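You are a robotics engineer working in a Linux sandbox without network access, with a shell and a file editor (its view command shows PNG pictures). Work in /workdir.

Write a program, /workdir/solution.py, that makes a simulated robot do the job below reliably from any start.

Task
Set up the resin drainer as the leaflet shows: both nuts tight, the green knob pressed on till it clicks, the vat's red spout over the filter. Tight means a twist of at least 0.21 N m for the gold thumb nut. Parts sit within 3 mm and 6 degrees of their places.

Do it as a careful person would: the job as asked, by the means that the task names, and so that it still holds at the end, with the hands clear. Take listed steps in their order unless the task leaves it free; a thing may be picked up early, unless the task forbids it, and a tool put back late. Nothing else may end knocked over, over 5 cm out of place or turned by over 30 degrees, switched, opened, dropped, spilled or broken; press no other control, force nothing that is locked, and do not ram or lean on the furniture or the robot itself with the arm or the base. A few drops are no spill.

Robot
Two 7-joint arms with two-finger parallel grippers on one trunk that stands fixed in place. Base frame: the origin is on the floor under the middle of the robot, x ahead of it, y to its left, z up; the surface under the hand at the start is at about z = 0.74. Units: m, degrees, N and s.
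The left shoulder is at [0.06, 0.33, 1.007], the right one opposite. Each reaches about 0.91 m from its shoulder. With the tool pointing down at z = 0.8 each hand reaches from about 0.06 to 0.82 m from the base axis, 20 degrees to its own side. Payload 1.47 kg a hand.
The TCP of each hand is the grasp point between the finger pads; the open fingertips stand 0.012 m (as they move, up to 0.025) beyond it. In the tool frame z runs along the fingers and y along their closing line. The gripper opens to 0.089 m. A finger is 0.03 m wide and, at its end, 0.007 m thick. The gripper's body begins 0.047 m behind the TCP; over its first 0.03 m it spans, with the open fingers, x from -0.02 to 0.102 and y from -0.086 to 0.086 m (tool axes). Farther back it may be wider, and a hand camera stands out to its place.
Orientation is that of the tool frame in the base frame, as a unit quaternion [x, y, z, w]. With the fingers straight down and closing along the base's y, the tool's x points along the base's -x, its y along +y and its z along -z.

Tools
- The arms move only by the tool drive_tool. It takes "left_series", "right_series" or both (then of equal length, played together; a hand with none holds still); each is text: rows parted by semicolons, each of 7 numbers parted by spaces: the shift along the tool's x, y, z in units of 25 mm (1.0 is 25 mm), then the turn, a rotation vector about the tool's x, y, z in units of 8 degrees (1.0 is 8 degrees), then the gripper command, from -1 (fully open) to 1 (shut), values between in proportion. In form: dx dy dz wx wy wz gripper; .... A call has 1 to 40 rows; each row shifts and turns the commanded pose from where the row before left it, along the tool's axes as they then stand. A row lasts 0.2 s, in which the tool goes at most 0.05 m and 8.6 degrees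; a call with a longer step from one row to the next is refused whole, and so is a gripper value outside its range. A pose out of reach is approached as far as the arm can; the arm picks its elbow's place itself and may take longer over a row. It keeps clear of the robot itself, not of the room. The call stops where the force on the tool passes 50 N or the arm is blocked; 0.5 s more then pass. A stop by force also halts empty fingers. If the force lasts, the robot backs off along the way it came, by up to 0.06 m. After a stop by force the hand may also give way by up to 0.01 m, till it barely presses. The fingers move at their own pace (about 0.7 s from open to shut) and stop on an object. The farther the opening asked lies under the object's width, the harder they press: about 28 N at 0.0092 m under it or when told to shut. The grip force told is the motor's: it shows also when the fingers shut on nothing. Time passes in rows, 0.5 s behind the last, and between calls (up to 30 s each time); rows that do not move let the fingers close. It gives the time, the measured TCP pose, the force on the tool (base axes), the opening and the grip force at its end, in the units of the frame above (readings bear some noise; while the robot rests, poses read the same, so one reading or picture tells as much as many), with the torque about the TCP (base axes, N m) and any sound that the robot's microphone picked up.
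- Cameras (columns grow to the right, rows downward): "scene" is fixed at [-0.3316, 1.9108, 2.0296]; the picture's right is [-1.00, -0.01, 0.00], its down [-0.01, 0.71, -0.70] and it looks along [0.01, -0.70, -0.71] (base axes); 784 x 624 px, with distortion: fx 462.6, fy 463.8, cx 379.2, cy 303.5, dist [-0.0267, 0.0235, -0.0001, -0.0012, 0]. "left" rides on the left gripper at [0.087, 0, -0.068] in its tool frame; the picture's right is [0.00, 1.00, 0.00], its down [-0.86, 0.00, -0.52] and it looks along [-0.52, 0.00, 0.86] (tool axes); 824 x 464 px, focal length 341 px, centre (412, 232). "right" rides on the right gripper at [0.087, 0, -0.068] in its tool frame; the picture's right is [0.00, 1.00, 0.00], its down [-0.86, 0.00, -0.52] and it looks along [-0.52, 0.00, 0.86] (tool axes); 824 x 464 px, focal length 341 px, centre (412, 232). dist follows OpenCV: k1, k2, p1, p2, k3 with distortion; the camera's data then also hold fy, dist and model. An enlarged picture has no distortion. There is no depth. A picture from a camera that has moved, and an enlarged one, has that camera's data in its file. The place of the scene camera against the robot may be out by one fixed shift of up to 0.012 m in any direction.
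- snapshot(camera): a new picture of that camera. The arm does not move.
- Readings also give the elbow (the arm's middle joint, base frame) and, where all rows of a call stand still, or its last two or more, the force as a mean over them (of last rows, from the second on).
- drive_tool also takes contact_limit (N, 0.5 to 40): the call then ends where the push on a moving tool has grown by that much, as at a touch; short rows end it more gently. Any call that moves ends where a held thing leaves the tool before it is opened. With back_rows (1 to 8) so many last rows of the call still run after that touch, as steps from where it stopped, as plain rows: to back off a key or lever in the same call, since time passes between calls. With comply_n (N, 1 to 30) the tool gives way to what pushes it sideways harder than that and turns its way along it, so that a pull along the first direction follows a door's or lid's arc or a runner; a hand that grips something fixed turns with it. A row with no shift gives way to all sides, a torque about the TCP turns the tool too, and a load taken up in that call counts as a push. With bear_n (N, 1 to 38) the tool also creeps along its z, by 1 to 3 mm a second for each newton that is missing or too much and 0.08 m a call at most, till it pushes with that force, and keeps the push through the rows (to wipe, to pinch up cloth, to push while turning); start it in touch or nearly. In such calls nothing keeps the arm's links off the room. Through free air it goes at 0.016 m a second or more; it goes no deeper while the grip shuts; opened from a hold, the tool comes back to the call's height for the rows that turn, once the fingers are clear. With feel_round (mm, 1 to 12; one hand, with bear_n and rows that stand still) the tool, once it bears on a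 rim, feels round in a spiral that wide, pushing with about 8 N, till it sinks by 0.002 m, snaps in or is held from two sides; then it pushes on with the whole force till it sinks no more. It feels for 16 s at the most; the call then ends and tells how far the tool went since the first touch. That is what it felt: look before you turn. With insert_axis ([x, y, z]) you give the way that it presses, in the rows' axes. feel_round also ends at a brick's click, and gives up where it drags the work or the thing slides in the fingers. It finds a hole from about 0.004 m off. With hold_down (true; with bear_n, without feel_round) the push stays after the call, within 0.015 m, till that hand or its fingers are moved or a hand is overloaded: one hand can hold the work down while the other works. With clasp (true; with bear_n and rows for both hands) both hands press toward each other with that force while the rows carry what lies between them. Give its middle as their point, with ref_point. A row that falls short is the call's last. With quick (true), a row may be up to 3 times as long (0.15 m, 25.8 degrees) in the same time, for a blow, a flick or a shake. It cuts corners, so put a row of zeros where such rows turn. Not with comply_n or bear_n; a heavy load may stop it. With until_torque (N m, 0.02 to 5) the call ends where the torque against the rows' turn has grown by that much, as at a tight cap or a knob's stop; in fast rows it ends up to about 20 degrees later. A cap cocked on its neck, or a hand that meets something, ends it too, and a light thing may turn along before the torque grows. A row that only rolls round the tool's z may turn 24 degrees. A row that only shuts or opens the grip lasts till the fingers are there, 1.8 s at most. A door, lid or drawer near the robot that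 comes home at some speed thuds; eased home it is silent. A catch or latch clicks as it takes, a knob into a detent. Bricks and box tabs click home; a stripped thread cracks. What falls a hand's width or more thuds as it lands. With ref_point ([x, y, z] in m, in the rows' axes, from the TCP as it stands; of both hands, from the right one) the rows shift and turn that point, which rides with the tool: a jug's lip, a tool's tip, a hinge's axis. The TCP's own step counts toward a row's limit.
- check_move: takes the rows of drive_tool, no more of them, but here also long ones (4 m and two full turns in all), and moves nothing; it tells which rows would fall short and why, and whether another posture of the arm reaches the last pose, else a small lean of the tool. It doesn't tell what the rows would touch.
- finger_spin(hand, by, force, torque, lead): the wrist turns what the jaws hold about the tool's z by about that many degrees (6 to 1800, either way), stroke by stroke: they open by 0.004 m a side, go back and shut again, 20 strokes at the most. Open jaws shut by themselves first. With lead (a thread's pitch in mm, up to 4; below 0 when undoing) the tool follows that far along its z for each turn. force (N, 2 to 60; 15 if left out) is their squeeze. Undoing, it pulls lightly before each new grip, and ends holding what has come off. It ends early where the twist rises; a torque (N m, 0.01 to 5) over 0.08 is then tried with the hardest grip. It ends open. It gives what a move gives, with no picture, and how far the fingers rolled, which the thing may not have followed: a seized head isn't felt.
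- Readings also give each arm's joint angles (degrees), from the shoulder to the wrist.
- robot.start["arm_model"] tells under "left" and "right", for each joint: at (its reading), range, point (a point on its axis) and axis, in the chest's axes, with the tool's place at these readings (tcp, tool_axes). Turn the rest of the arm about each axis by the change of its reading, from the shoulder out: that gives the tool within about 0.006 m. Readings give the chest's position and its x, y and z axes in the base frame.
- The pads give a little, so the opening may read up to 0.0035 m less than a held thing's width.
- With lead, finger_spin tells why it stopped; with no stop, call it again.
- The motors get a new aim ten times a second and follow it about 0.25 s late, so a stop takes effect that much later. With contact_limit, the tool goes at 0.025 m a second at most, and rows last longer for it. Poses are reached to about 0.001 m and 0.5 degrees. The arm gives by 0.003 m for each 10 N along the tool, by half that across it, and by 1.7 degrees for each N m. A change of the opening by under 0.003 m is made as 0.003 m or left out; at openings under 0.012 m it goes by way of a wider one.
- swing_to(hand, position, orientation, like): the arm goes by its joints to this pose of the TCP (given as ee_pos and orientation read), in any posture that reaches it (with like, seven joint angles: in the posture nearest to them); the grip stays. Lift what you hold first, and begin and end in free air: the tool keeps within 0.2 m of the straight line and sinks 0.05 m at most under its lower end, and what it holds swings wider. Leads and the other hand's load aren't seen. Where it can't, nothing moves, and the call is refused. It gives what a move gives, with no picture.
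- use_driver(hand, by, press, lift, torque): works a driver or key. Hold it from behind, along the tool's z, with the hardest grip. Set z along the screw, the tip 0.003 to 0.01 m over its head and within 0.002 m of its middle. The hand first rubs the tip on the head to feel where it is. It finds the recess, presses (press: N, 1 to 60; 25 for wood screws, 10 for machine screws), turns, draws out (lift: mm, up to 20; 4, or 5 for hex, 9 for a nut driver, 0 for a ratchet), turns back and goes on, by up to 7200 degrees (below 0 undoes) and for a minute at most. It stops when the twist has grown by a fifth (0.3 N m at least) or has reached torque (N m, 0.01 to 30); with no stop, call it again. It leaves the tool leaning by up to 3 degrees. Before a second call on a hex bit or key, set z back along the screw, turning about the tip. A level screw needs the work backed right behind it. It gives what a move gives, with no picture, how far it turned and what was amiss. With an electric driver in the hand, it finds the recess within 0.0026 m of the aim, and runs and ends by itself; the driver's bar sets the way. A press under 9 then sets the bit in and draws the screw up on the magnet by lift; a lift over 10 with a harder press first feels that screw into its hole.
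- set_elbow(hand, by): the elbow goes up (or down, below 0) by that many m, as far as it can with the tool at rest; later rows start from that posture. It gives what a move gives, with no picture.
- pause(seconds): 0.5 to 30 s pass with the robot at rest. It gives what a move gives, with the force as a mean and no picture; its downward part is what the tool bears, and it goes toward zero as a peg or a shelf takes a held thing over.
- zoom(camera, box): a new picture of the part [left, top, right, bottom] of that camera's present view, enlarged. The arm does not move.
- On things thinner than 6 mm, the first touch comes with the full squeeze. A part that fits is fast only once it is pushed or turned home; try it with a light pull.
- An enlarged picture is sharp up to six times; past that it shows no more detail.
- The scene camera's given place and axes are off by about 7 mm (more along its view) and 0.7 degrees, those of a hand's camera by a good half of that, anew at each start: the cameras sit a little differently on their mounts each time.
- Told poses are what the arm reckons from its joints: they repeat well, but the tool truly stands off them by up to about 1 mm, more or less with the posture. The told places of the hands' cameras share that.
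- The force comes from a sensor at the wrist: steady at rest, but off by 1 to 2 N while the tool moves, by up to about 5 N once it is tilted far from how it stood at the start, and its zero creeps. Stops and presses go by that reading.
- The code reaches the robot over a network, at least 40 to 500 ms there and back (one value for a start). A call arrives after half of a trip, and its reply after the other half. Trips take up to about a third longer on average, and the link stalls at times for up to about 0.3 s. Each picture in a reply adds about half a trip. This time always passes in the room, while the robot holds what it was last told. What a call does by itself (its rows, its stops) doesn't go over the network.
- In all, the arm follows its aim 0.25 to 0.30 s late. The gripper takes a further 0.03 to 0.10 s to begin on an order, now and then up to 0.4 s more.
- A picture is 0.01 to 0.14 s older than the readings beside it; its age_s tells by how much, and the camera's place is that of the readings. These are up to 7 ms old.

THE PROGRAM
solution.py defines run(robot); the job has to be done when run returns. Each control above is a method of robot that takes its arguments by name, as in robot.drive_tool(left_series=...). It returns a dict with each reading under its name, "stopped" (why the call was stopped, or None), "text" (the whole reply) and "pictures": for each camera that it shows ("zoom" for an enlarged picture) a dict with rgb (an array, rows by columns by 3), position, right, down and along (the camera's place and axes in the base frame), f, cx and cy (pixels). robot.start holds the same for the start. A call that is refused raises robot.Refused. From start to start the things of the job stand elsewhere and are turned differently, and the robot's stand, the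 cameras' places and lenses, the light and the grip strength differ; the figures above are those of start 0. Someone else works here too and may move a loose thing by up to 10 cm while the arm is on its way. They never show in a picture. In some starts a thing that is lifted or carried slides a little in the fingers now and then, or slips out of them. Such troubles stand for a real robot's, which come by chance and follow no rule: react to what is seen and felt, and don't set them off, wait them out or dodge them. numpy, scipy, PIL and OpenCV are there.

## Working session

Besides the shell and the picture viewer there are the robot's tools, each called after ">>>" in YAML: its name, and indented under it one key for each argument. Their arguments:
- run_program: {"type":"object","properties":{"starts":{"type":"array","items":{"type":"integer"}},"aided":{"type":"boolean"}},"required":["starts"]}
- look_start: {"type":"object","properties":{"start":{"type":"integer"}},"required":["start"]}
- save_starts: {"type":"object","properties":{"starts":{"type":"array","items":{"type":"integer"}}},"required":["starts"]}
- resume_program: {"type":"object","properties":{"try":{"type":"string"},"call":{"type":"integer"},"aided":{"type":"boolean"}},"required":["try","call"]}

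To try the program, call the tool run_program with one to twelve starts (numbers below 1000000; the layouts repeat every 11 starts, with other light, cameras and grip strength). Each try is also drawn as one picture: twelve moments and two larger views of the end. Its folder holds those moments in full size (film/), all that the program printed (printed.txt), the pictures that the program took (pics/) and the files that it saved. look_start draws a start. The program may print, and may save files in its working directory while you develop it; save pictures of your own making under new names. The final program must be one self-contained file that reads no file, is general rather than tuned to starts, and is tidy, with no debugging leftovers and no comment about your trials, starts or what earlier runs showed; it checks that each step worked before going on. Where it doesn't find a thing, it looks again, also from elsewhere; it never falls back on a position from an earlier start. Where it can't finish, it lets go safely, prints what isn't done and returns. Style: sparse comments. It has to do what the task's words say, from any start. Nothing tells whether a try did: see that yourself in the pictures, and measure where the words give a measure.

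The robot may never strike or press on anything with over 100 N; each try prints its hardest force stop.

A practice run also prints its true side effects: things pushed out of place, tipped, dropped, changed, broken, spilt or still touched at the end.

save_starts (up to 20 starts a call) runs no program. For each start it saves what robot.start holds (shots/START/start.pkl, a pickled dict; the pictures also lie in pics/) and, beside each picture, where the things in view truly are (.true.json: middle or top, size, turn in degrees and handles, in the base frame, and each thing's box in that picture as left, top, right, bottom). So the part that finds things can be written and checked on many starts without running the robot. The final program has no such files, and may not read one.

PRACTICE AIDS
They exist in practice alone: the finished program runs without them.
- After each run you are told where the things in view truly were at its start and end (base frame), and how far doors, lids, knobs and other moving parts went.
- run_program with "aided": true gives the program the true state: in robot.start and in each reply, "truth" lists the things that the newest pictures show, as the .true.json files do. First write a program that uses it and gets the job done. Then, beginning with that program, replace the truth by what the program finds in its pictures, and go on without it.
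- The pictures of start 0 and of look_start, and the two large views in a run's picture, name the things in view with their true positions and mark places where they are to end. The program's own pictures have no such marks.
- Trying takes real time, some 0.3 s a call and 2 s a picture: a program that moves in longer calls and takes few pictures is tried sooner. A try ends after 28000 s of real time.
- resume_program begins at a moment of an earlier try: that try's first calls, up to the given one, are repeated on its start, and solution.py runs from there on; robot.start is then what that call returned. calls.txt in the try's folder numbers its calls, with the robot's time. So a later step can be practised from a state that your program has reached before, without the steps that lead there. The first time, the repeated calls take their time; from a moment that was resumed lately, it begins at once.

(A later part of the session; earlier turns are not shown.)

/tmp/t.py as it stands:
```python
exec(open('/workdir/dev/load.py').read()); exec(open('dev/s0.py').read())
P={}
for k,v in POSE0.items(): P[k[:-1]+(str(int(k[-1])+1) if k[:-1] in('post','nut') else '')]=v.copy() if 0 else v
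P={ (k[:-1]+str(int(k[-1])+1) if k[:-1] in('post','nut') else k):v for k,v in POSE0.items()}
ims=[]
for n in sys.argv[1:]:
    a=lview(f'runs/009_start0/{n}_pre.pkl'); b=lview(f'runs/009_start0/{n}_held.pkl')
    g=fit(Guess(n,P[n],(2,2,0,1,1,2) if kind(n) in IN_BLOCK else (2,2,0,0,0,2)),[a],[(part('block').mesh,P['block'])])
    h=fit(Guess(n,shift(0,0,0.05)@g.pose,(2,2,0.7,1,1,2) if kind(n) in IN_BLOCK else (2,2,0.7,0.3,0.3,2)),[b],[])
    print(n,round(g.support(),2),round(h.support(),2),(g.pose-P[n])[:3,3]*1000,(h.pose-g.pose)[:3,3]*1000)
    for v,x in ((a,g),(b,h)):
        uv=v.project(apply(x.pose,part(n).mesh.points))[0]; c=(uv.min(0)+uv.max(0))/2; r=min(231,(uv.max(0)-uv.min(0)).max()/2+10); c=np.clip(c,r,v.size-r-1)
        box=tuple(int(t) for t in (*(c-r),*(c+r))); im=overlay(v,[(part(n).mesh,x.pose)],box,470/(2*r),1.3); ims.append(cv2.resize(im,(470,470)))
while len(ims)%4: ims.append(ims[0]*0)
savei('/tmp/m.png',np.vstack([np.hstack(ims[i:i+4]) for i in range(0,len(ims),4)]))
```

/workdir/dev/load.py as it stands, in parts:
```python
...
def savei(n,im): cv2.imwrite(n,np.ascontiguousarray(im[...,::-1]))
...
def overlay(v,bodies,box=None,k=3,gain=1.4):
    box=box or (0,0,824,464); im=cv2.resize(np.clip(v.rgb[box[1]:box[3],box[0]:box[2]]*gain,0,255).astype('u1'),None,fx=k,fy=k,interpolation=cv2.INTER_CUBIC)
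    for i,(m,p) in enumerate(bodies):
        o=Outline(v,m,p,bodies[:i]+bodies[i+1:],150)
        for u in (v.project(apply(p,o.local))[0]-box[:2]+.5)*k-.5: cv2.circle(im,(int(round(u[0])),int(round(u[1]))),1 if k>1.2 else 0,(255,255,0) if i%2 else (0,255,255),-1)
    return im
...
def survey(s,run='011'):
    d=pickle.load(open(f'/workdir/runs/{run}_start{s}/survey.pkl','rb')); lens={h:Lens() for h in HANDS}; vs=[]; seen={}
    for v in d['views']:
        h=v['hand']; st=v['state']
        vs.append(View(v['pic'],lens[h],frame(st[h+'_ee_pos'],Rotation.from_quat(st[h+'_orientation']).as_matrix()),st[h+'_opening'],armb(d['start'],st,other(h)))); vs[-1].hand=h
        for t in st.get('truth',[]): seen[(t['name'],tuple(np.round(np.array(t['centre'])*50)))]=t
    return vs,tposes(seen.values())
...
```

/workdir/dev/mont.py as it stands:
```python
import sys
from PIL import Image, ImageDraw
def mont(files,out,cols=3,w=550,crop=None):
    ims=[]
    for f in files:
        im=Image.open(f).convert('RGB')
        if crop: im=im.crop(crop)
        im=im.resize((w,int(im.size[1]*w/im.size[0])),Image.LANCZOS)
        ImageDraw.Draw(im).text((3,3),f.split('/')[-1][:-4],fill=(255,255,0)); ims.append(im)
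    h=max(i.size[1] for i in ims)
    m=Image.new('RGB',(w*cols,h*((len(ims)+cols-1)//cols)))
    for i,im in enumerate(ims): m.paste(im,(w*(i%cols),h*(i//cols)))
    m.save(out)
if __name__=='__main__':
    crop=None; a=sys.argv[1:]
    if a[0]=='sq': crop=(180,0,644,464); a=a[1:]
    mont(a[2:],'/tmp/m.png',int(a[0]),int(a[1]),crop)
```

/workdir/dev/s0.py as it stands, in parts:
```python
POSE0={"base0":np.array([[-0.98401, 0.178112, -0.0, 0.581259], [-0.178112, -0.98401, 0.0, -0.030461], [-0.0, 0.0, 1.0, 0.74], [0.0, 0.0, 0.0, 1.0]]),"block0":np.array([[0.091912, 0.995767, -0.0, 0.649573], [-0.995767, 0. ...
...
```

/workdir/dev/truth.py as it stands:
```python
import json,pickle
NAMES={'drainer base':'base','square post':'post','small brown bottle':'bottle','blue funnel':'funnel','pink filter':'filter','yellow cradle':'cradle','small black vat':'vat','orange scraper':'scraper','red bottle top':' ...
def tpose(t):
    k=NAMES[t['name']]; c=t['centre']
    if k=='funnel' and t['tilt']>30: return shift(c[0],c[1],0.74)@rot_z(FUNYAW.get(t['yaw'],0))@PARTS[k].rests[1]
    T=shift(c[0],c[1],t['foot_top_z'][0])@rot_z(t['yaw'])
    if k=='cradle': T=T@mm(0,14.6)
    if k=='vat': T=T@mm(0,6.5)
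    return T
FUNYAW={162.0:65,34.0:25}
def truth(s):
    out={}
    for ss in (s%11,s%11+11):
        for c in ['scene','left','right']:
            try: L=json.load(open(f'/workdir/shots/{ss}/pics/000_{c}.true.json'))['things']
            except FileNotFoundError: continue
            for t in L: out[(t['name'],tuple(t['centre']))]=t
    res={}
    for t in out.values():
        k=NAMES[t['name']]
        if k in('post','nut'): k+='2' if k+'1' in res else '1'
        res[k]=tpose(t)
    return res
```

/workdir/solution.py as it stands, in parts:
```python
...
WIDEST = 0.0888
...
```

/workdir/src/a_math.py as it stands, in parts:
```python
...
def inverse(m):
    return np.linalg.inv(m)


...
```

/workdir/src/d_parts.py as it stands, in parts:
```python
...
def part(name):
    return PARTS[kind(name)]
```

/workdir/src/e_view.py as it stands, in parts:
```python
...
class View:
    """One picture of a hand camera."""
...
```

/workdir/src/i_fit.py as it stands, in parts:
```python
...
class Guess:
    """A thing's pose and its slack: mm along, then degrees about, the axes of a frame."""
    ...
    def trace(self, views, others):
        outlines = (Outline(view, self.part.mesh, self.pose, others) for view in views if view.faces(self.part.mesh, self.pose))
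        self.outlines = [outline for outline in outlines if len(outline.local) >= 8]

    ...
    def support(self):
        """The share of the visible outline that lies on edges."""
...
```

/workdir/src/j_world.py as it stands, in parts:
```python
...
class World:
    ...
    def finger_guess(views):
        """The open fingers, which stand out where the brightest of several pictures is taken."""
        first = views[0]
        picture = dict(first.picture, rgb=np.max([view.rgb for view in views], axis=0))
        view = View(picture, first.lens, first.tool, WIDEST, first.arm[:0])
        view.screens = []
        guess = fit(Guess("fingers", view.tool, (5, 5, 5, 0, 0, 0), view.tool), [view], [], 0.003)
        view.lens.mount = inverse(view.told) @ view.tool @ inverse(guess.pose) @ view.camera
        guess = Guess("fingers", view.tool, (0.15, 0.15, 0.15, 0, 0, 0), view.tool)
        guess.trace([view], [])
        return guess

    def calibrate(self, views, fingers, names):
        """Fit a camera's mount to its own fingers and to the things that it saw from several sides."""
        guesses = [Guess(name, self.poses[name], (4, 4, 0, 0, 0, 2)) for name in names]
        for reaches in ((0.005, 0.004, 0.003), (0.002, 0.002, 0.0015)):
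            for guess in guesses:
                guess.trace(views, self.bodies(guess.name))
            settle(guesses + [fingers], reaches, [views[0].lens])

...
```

View /tmp/m.png

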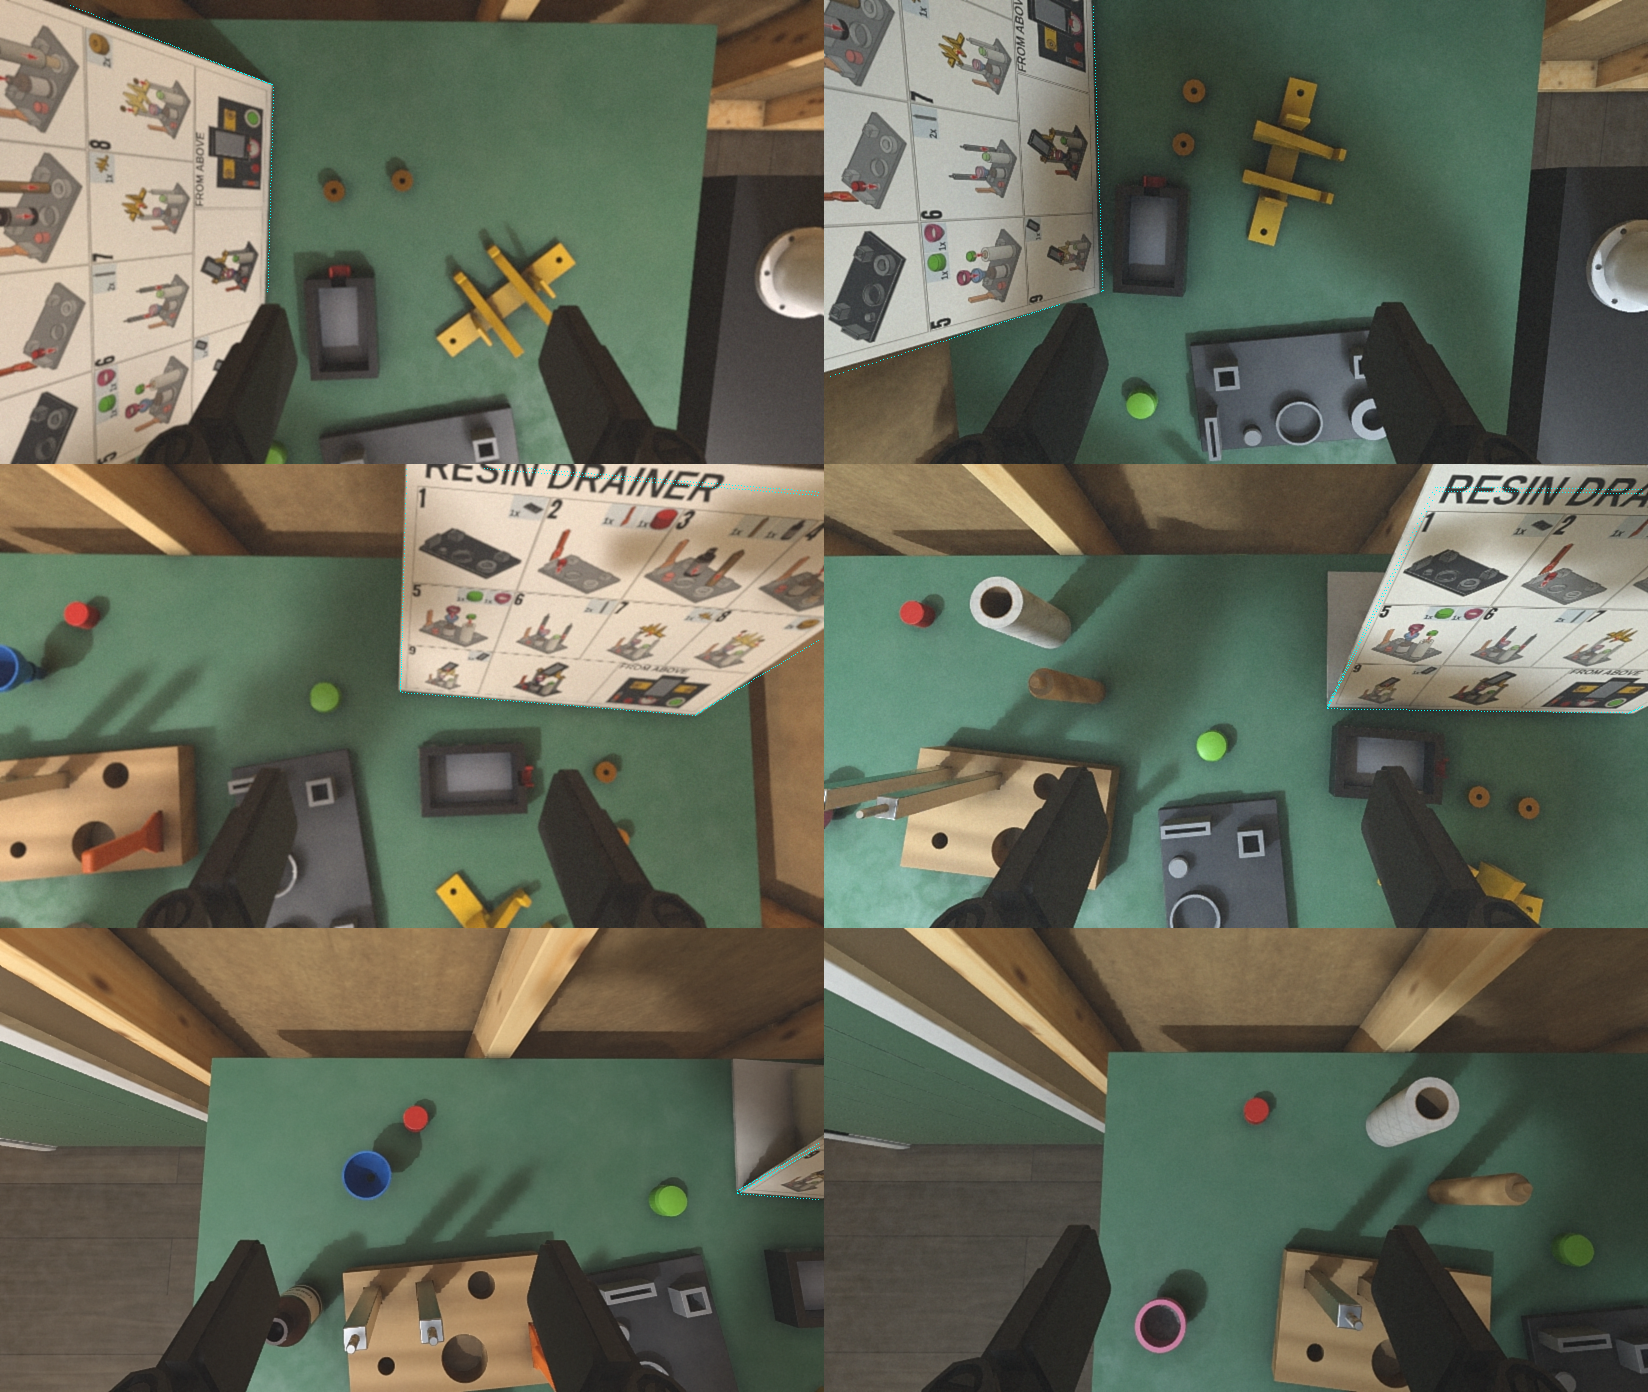

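```bash
cd /workdir; python3 - <<'E'
exec(open('/workdir/dev/load.py').read()); exec(open('dev/s0.py').read())
print(list(POSE0))
d=pickle.load(open('runs/011_start0/survey.pkl','rb'))
print([t for t in d['views'][1]['state']['truth'] if t['name']=='leaflet'])
E
sed -i "s/^P={ (k\[:-1\].*/P={ (k[:-1]+str(int(k[-1])+1) if k[:-1] in('post','nut') else k.rstrip('0')):v for k,v in POSE0.items()}/" /tmp/t.py; python3 /tmp/t.py scraper cap spindle bottle funnel roll knob filter
```

```text
['base0', 'block0', 'cradle0', 'vat0', 'bottle0', 'funnel0', 'filter0', 'spindle0', 'roll0', 'cap0', 'knob0', 'nut0', 'nut1', 'post0', 'post1', 'scraper0']
[]
scraper 0.82 0.89 [1.154 0.651 0.   ] [-0.281 -3.303 49.961]
cap 0.89 1.0 [0.404 0.973 0.   ] [ 0.136 -0.189 49.233]
spindle 0.69 0.91 [0.944 0.87  0.   ] [-1.157  1.326 50.908]
bottle 0.85 0.76 [0.346 1.237 0.   ] [-1.668  0.393 48.865]
funnel 0.78 0.8 [-0.943  0.581  0.   ] [ 1.46  -1.451 49.089]
roll 0.98 0.69 [-0.208  1.383  0.   ] [ 1.366 -1.434 49.08 ]
knob 0.55 0.55 [1.392 1.45  0.   ] [-0.394 -1.133 49.257]
filter 0.96 0.84 [-0.987  0.744  0.   ] [ 0.295  0.108 49.274]
```

View /tmp/m.png

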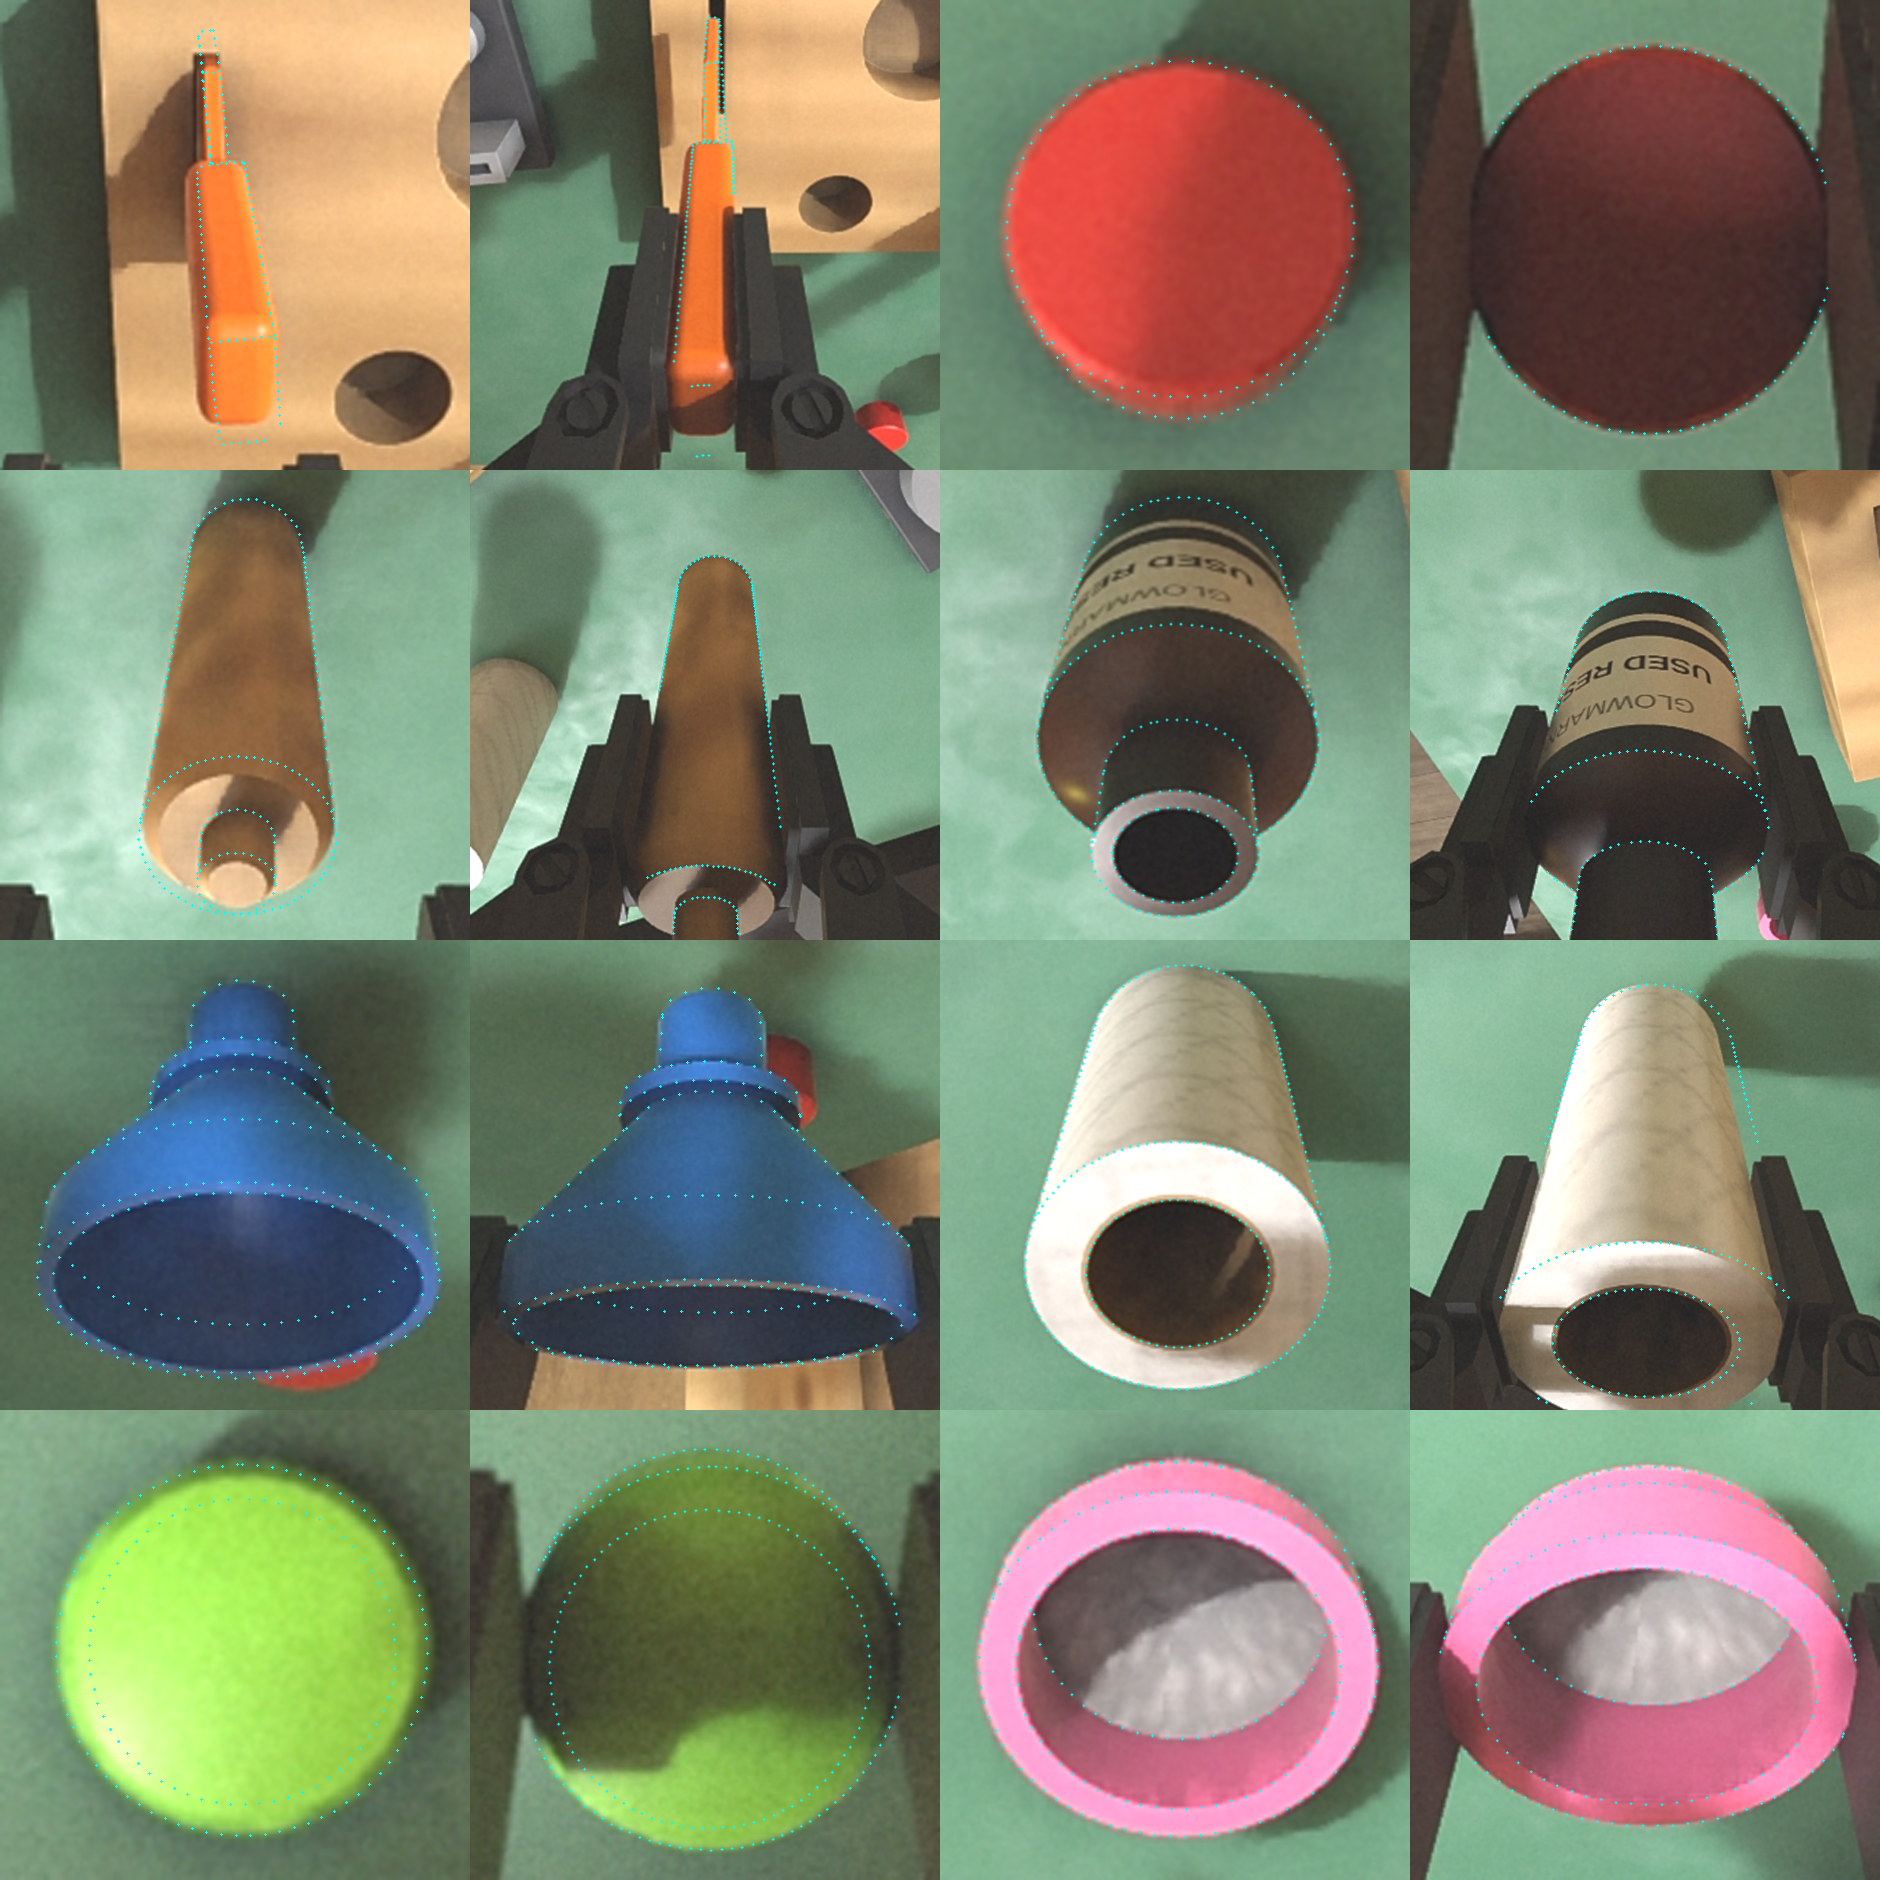

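```bash
cd /workdir; python3 /tmp/t.py post1 nut2 cradle vat; cp /tmp/m.png /tmp/m1.png; cd runs/009_start0; python3 ../../dev/mont.py 3 620 scraper_rim.png scraper_done.png knob_done_z.png knob_rim_z.png funnel_done_z.png cap_rim_z.png post1_rim.png nut2_rim.png vat_rim.png
```

```text
post1 0.91 0.96 [0.216 1.296 0.   ] [-0.719 -0.912 48.93 ]
nut2 0.76 0.75 [0.92  0.852 0.   ] [-1.262  0.144 50.421]
cradle 0.83 0.92 [1.146 0.025 0.   ] [ 0.886 -0.55  49.517]
vat 0.66 0.77 [1.138 0.81  0.   ] [-0.708  0.309 50.51 ]
```

View /tmp/m1.png

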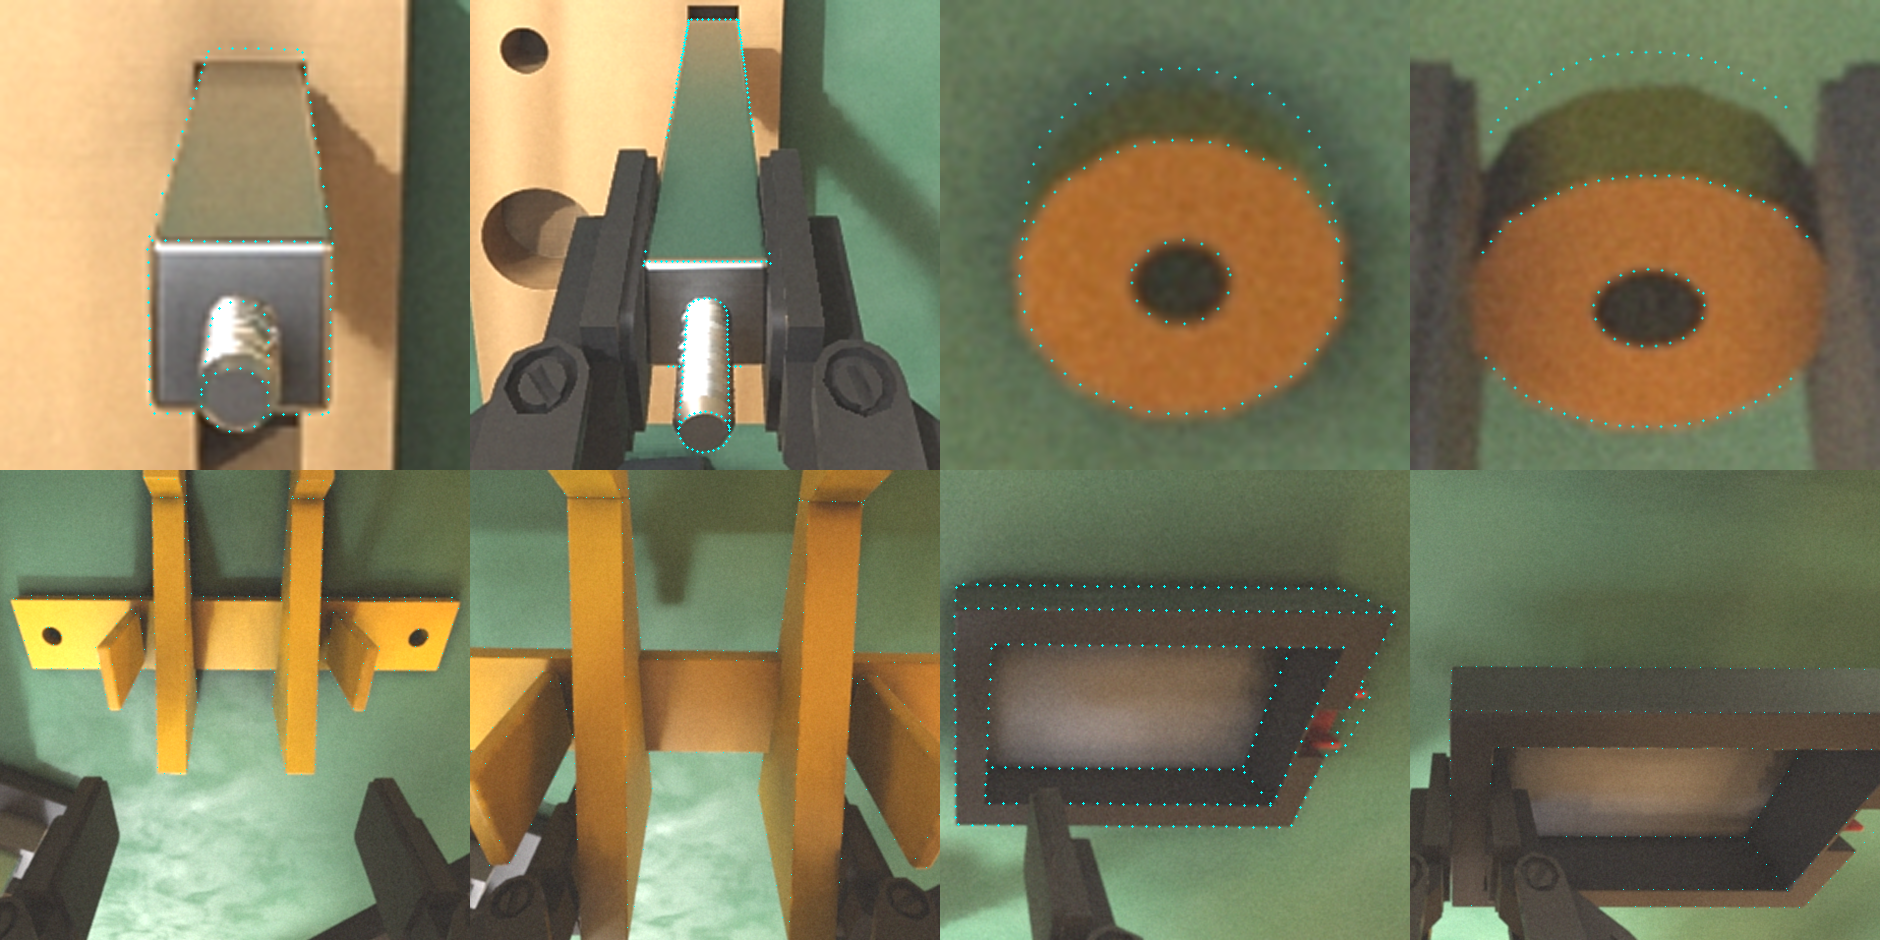

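View /tmp/m.png

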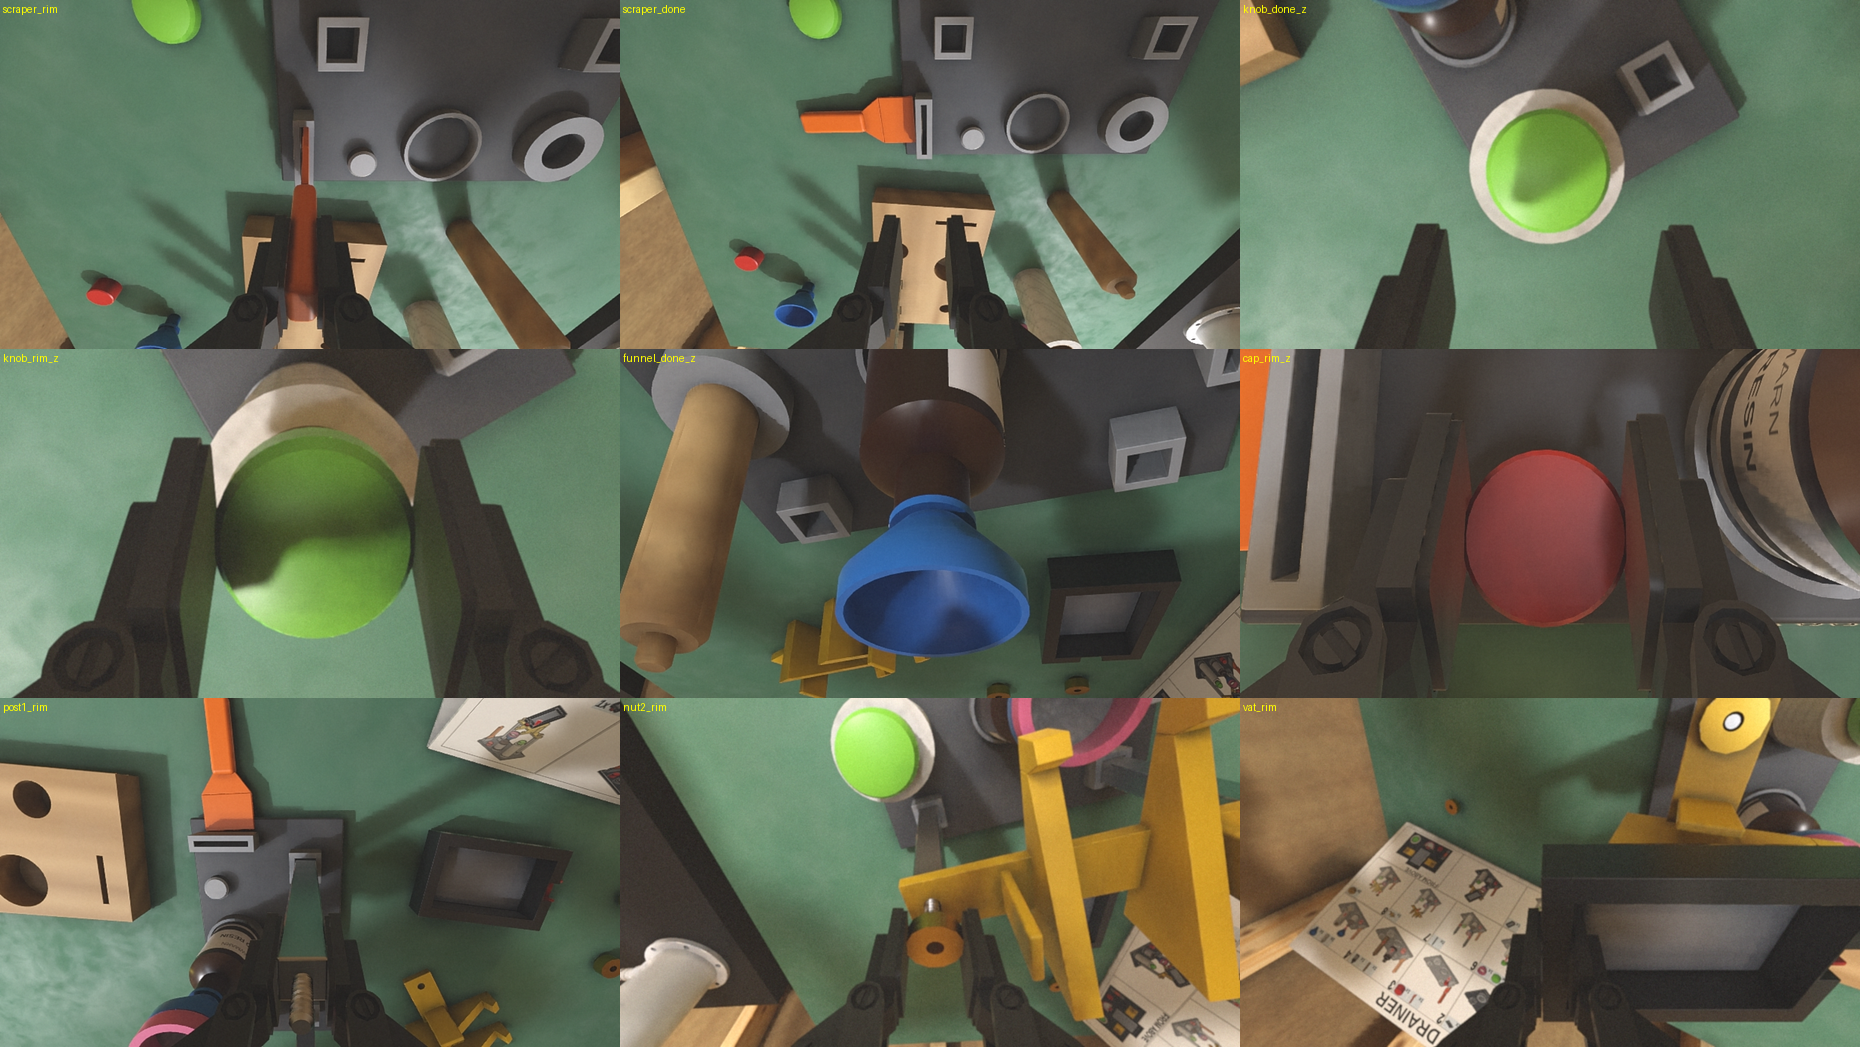

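```bash
cd /workdir; python3 - <<'E'
s=open('src/j_world.py').read()
old=s[s.index('        first = views[0]\n'):s.index('    def calibrate')]
new='''        first = views[0]
        brightest = np.max([view.rgb for view in views], axis=(0, 3))
        dark = np.median(brightest[430:, 195:235])
        flat = np.clip((brightest - dark) * 6 - 30, 0, 150).astype(np.uint8)
        view = View(dict(first.picture, rgb=np.dstack([flat] * 3)), first.lens, first.tool, WIDEST, first.arm[:0])
        view.screens = []
        for slack in (6, 3, 0.5):
            guess = fit(Guess("fingers", view.tool, (slack, slack, slack, 0, 0, 0), view.tool), [view], [], 0.003)
            view.lens.mount = inverse(view.told) @ view.tool @ inverse(guess.pose) @ view.camera
        view = View(dict(first.picture, rgb=np.dstack([brightest] * 3)), first.lens, first.tool, WIDEST, first.arm[:0])
        view.screens = []
        guess = Guess("fingers", view.tool, (0.15, 0.15, 0.15, 0, 0, 0), view.tool)
        guess.trace([view], [])
        return guess

'''
s=s.replace(old,new)
open('src/j_world.py','w').write(s)
E
cat > /tmp/t2.py <<'E'
exec(open('/workdir/dev/load.py').read())
ims=[]
for s in range(11):
    vs,T=survey(s)
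    for l in (vs[0].lens,vs[1].lens):
        V=[v for v in vs if v.lens is l]; b=np.max([v.rgb for v in V],axis=(0,3)); g=World.finger_guess(V)
        print(s,l.mount[:3,3]*1000,round(g.support(),2),np.percentile(b[430:,195:235],(10,50,90)),np.percentile(b[300:,330:490],(1,10,50)),np.exp(l.green[1]).round())
        v=g.outlines[0].view; ims.append(overlay(v,[(part('fingers').mesh,v.tool)],(130,270,694,464),1,1.5))
ims+=[ims[0]*0]*2
savei('/tmp/m.png',np.vstack([np.hstack(ims[i:i+3]) for i in range(0,24,3)]))
E
python3 /tmp/t2.py
```

```text
0 [ 2.884 -5.059 -2.855] 0.7 [36. 48. 52.] [114. 140. 184.] 117.0
0 [-2.926 -3.999 -5.788] 0.6 [54.  63.5 73. ] [122. 128. 189.] 129.0
1 [1.106 0.266 6.035] 0.66 [56. 58. 60.] [122. 137. 190.] 129.0
1 [-0.126  1.245 -1.026] 0.73 [39. 47. 50.] [ 91. 111. 148.] 109.0
2 [ 1.704 -2.3    1.142] 0.73 [42.  56.  63.1] [127. 165. 197.] 134.0
2 [-3.925 -0.326  5.614] 0.63 [43. 54. 60.] [ 85. 108. 181.] 127.0
3 [-1.416 -4.758  3.736] 0.57 [36. 40. 47.] [118. 131. 177.] 110.0
3 [ 1.486 -2.326  3.611] 0.49 [46. 60. 62.] [113. 120. 156.] 112.0
4 [-1.157 -0.374 -0.234] 0.67 [35. 41. 47.] [107. 129. 159.] 108.0
4 [ 0.545  0.576 -2.588] 0.7 [44. 52. 60.] [104. 116. 138.] 114.0
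5 [ 1.376 -1.828  6.147] 0.72 [53. 54. 56.] [125. 158. 200.] 127.0
5 [-0.487  1.752 10.265] 0.72 [56. 58. 59.] [117. 127. 148.] 141.0
6 [-0.788 -1.782  0.082] 0.69 [36. 41. 48.] [108. 132. 175.] 114.0
6 [ 0.711 -2.54   9.606] 0.59 [49. 52. 59.] [ 97. 110. 171.] 139.0
7 [-0.188 -2.482  8.616] 0.67 [66. 67. 68.] [131. 150. 189.] 134.0
7 [ 0.59  -2.659 -6.79 ] 0.46 [42. 47. 53.] [108. 125. 176.] 116.0
8 [-1.746  0.919  3.567] 0.69 [44. 49. 55.] [112. 119. 141.] 118.0
8 [-0.029 -2.364 -0.135] 0.5 [50. 60. 65.] [ 91. 118. 142.] 96.0
9 [5.384 3.111 8.255] 0.55 [ 50.  53. 195.] [111. 132. 174.] 117.0
9 [-2.854 -3.226  4.99 ] 0.66 [49. 59. 63.] [112. 118. 130.] 118.0
10 [ 4.004 -2.103 -3.802] 0.54 [35. 45. 48.] [106. 134. 178.] 98.0
10 [-2.607 -1.495 -0.775] 0.73 [43. 48. 55.] [ 89.  107.  135.5] 121.0
```

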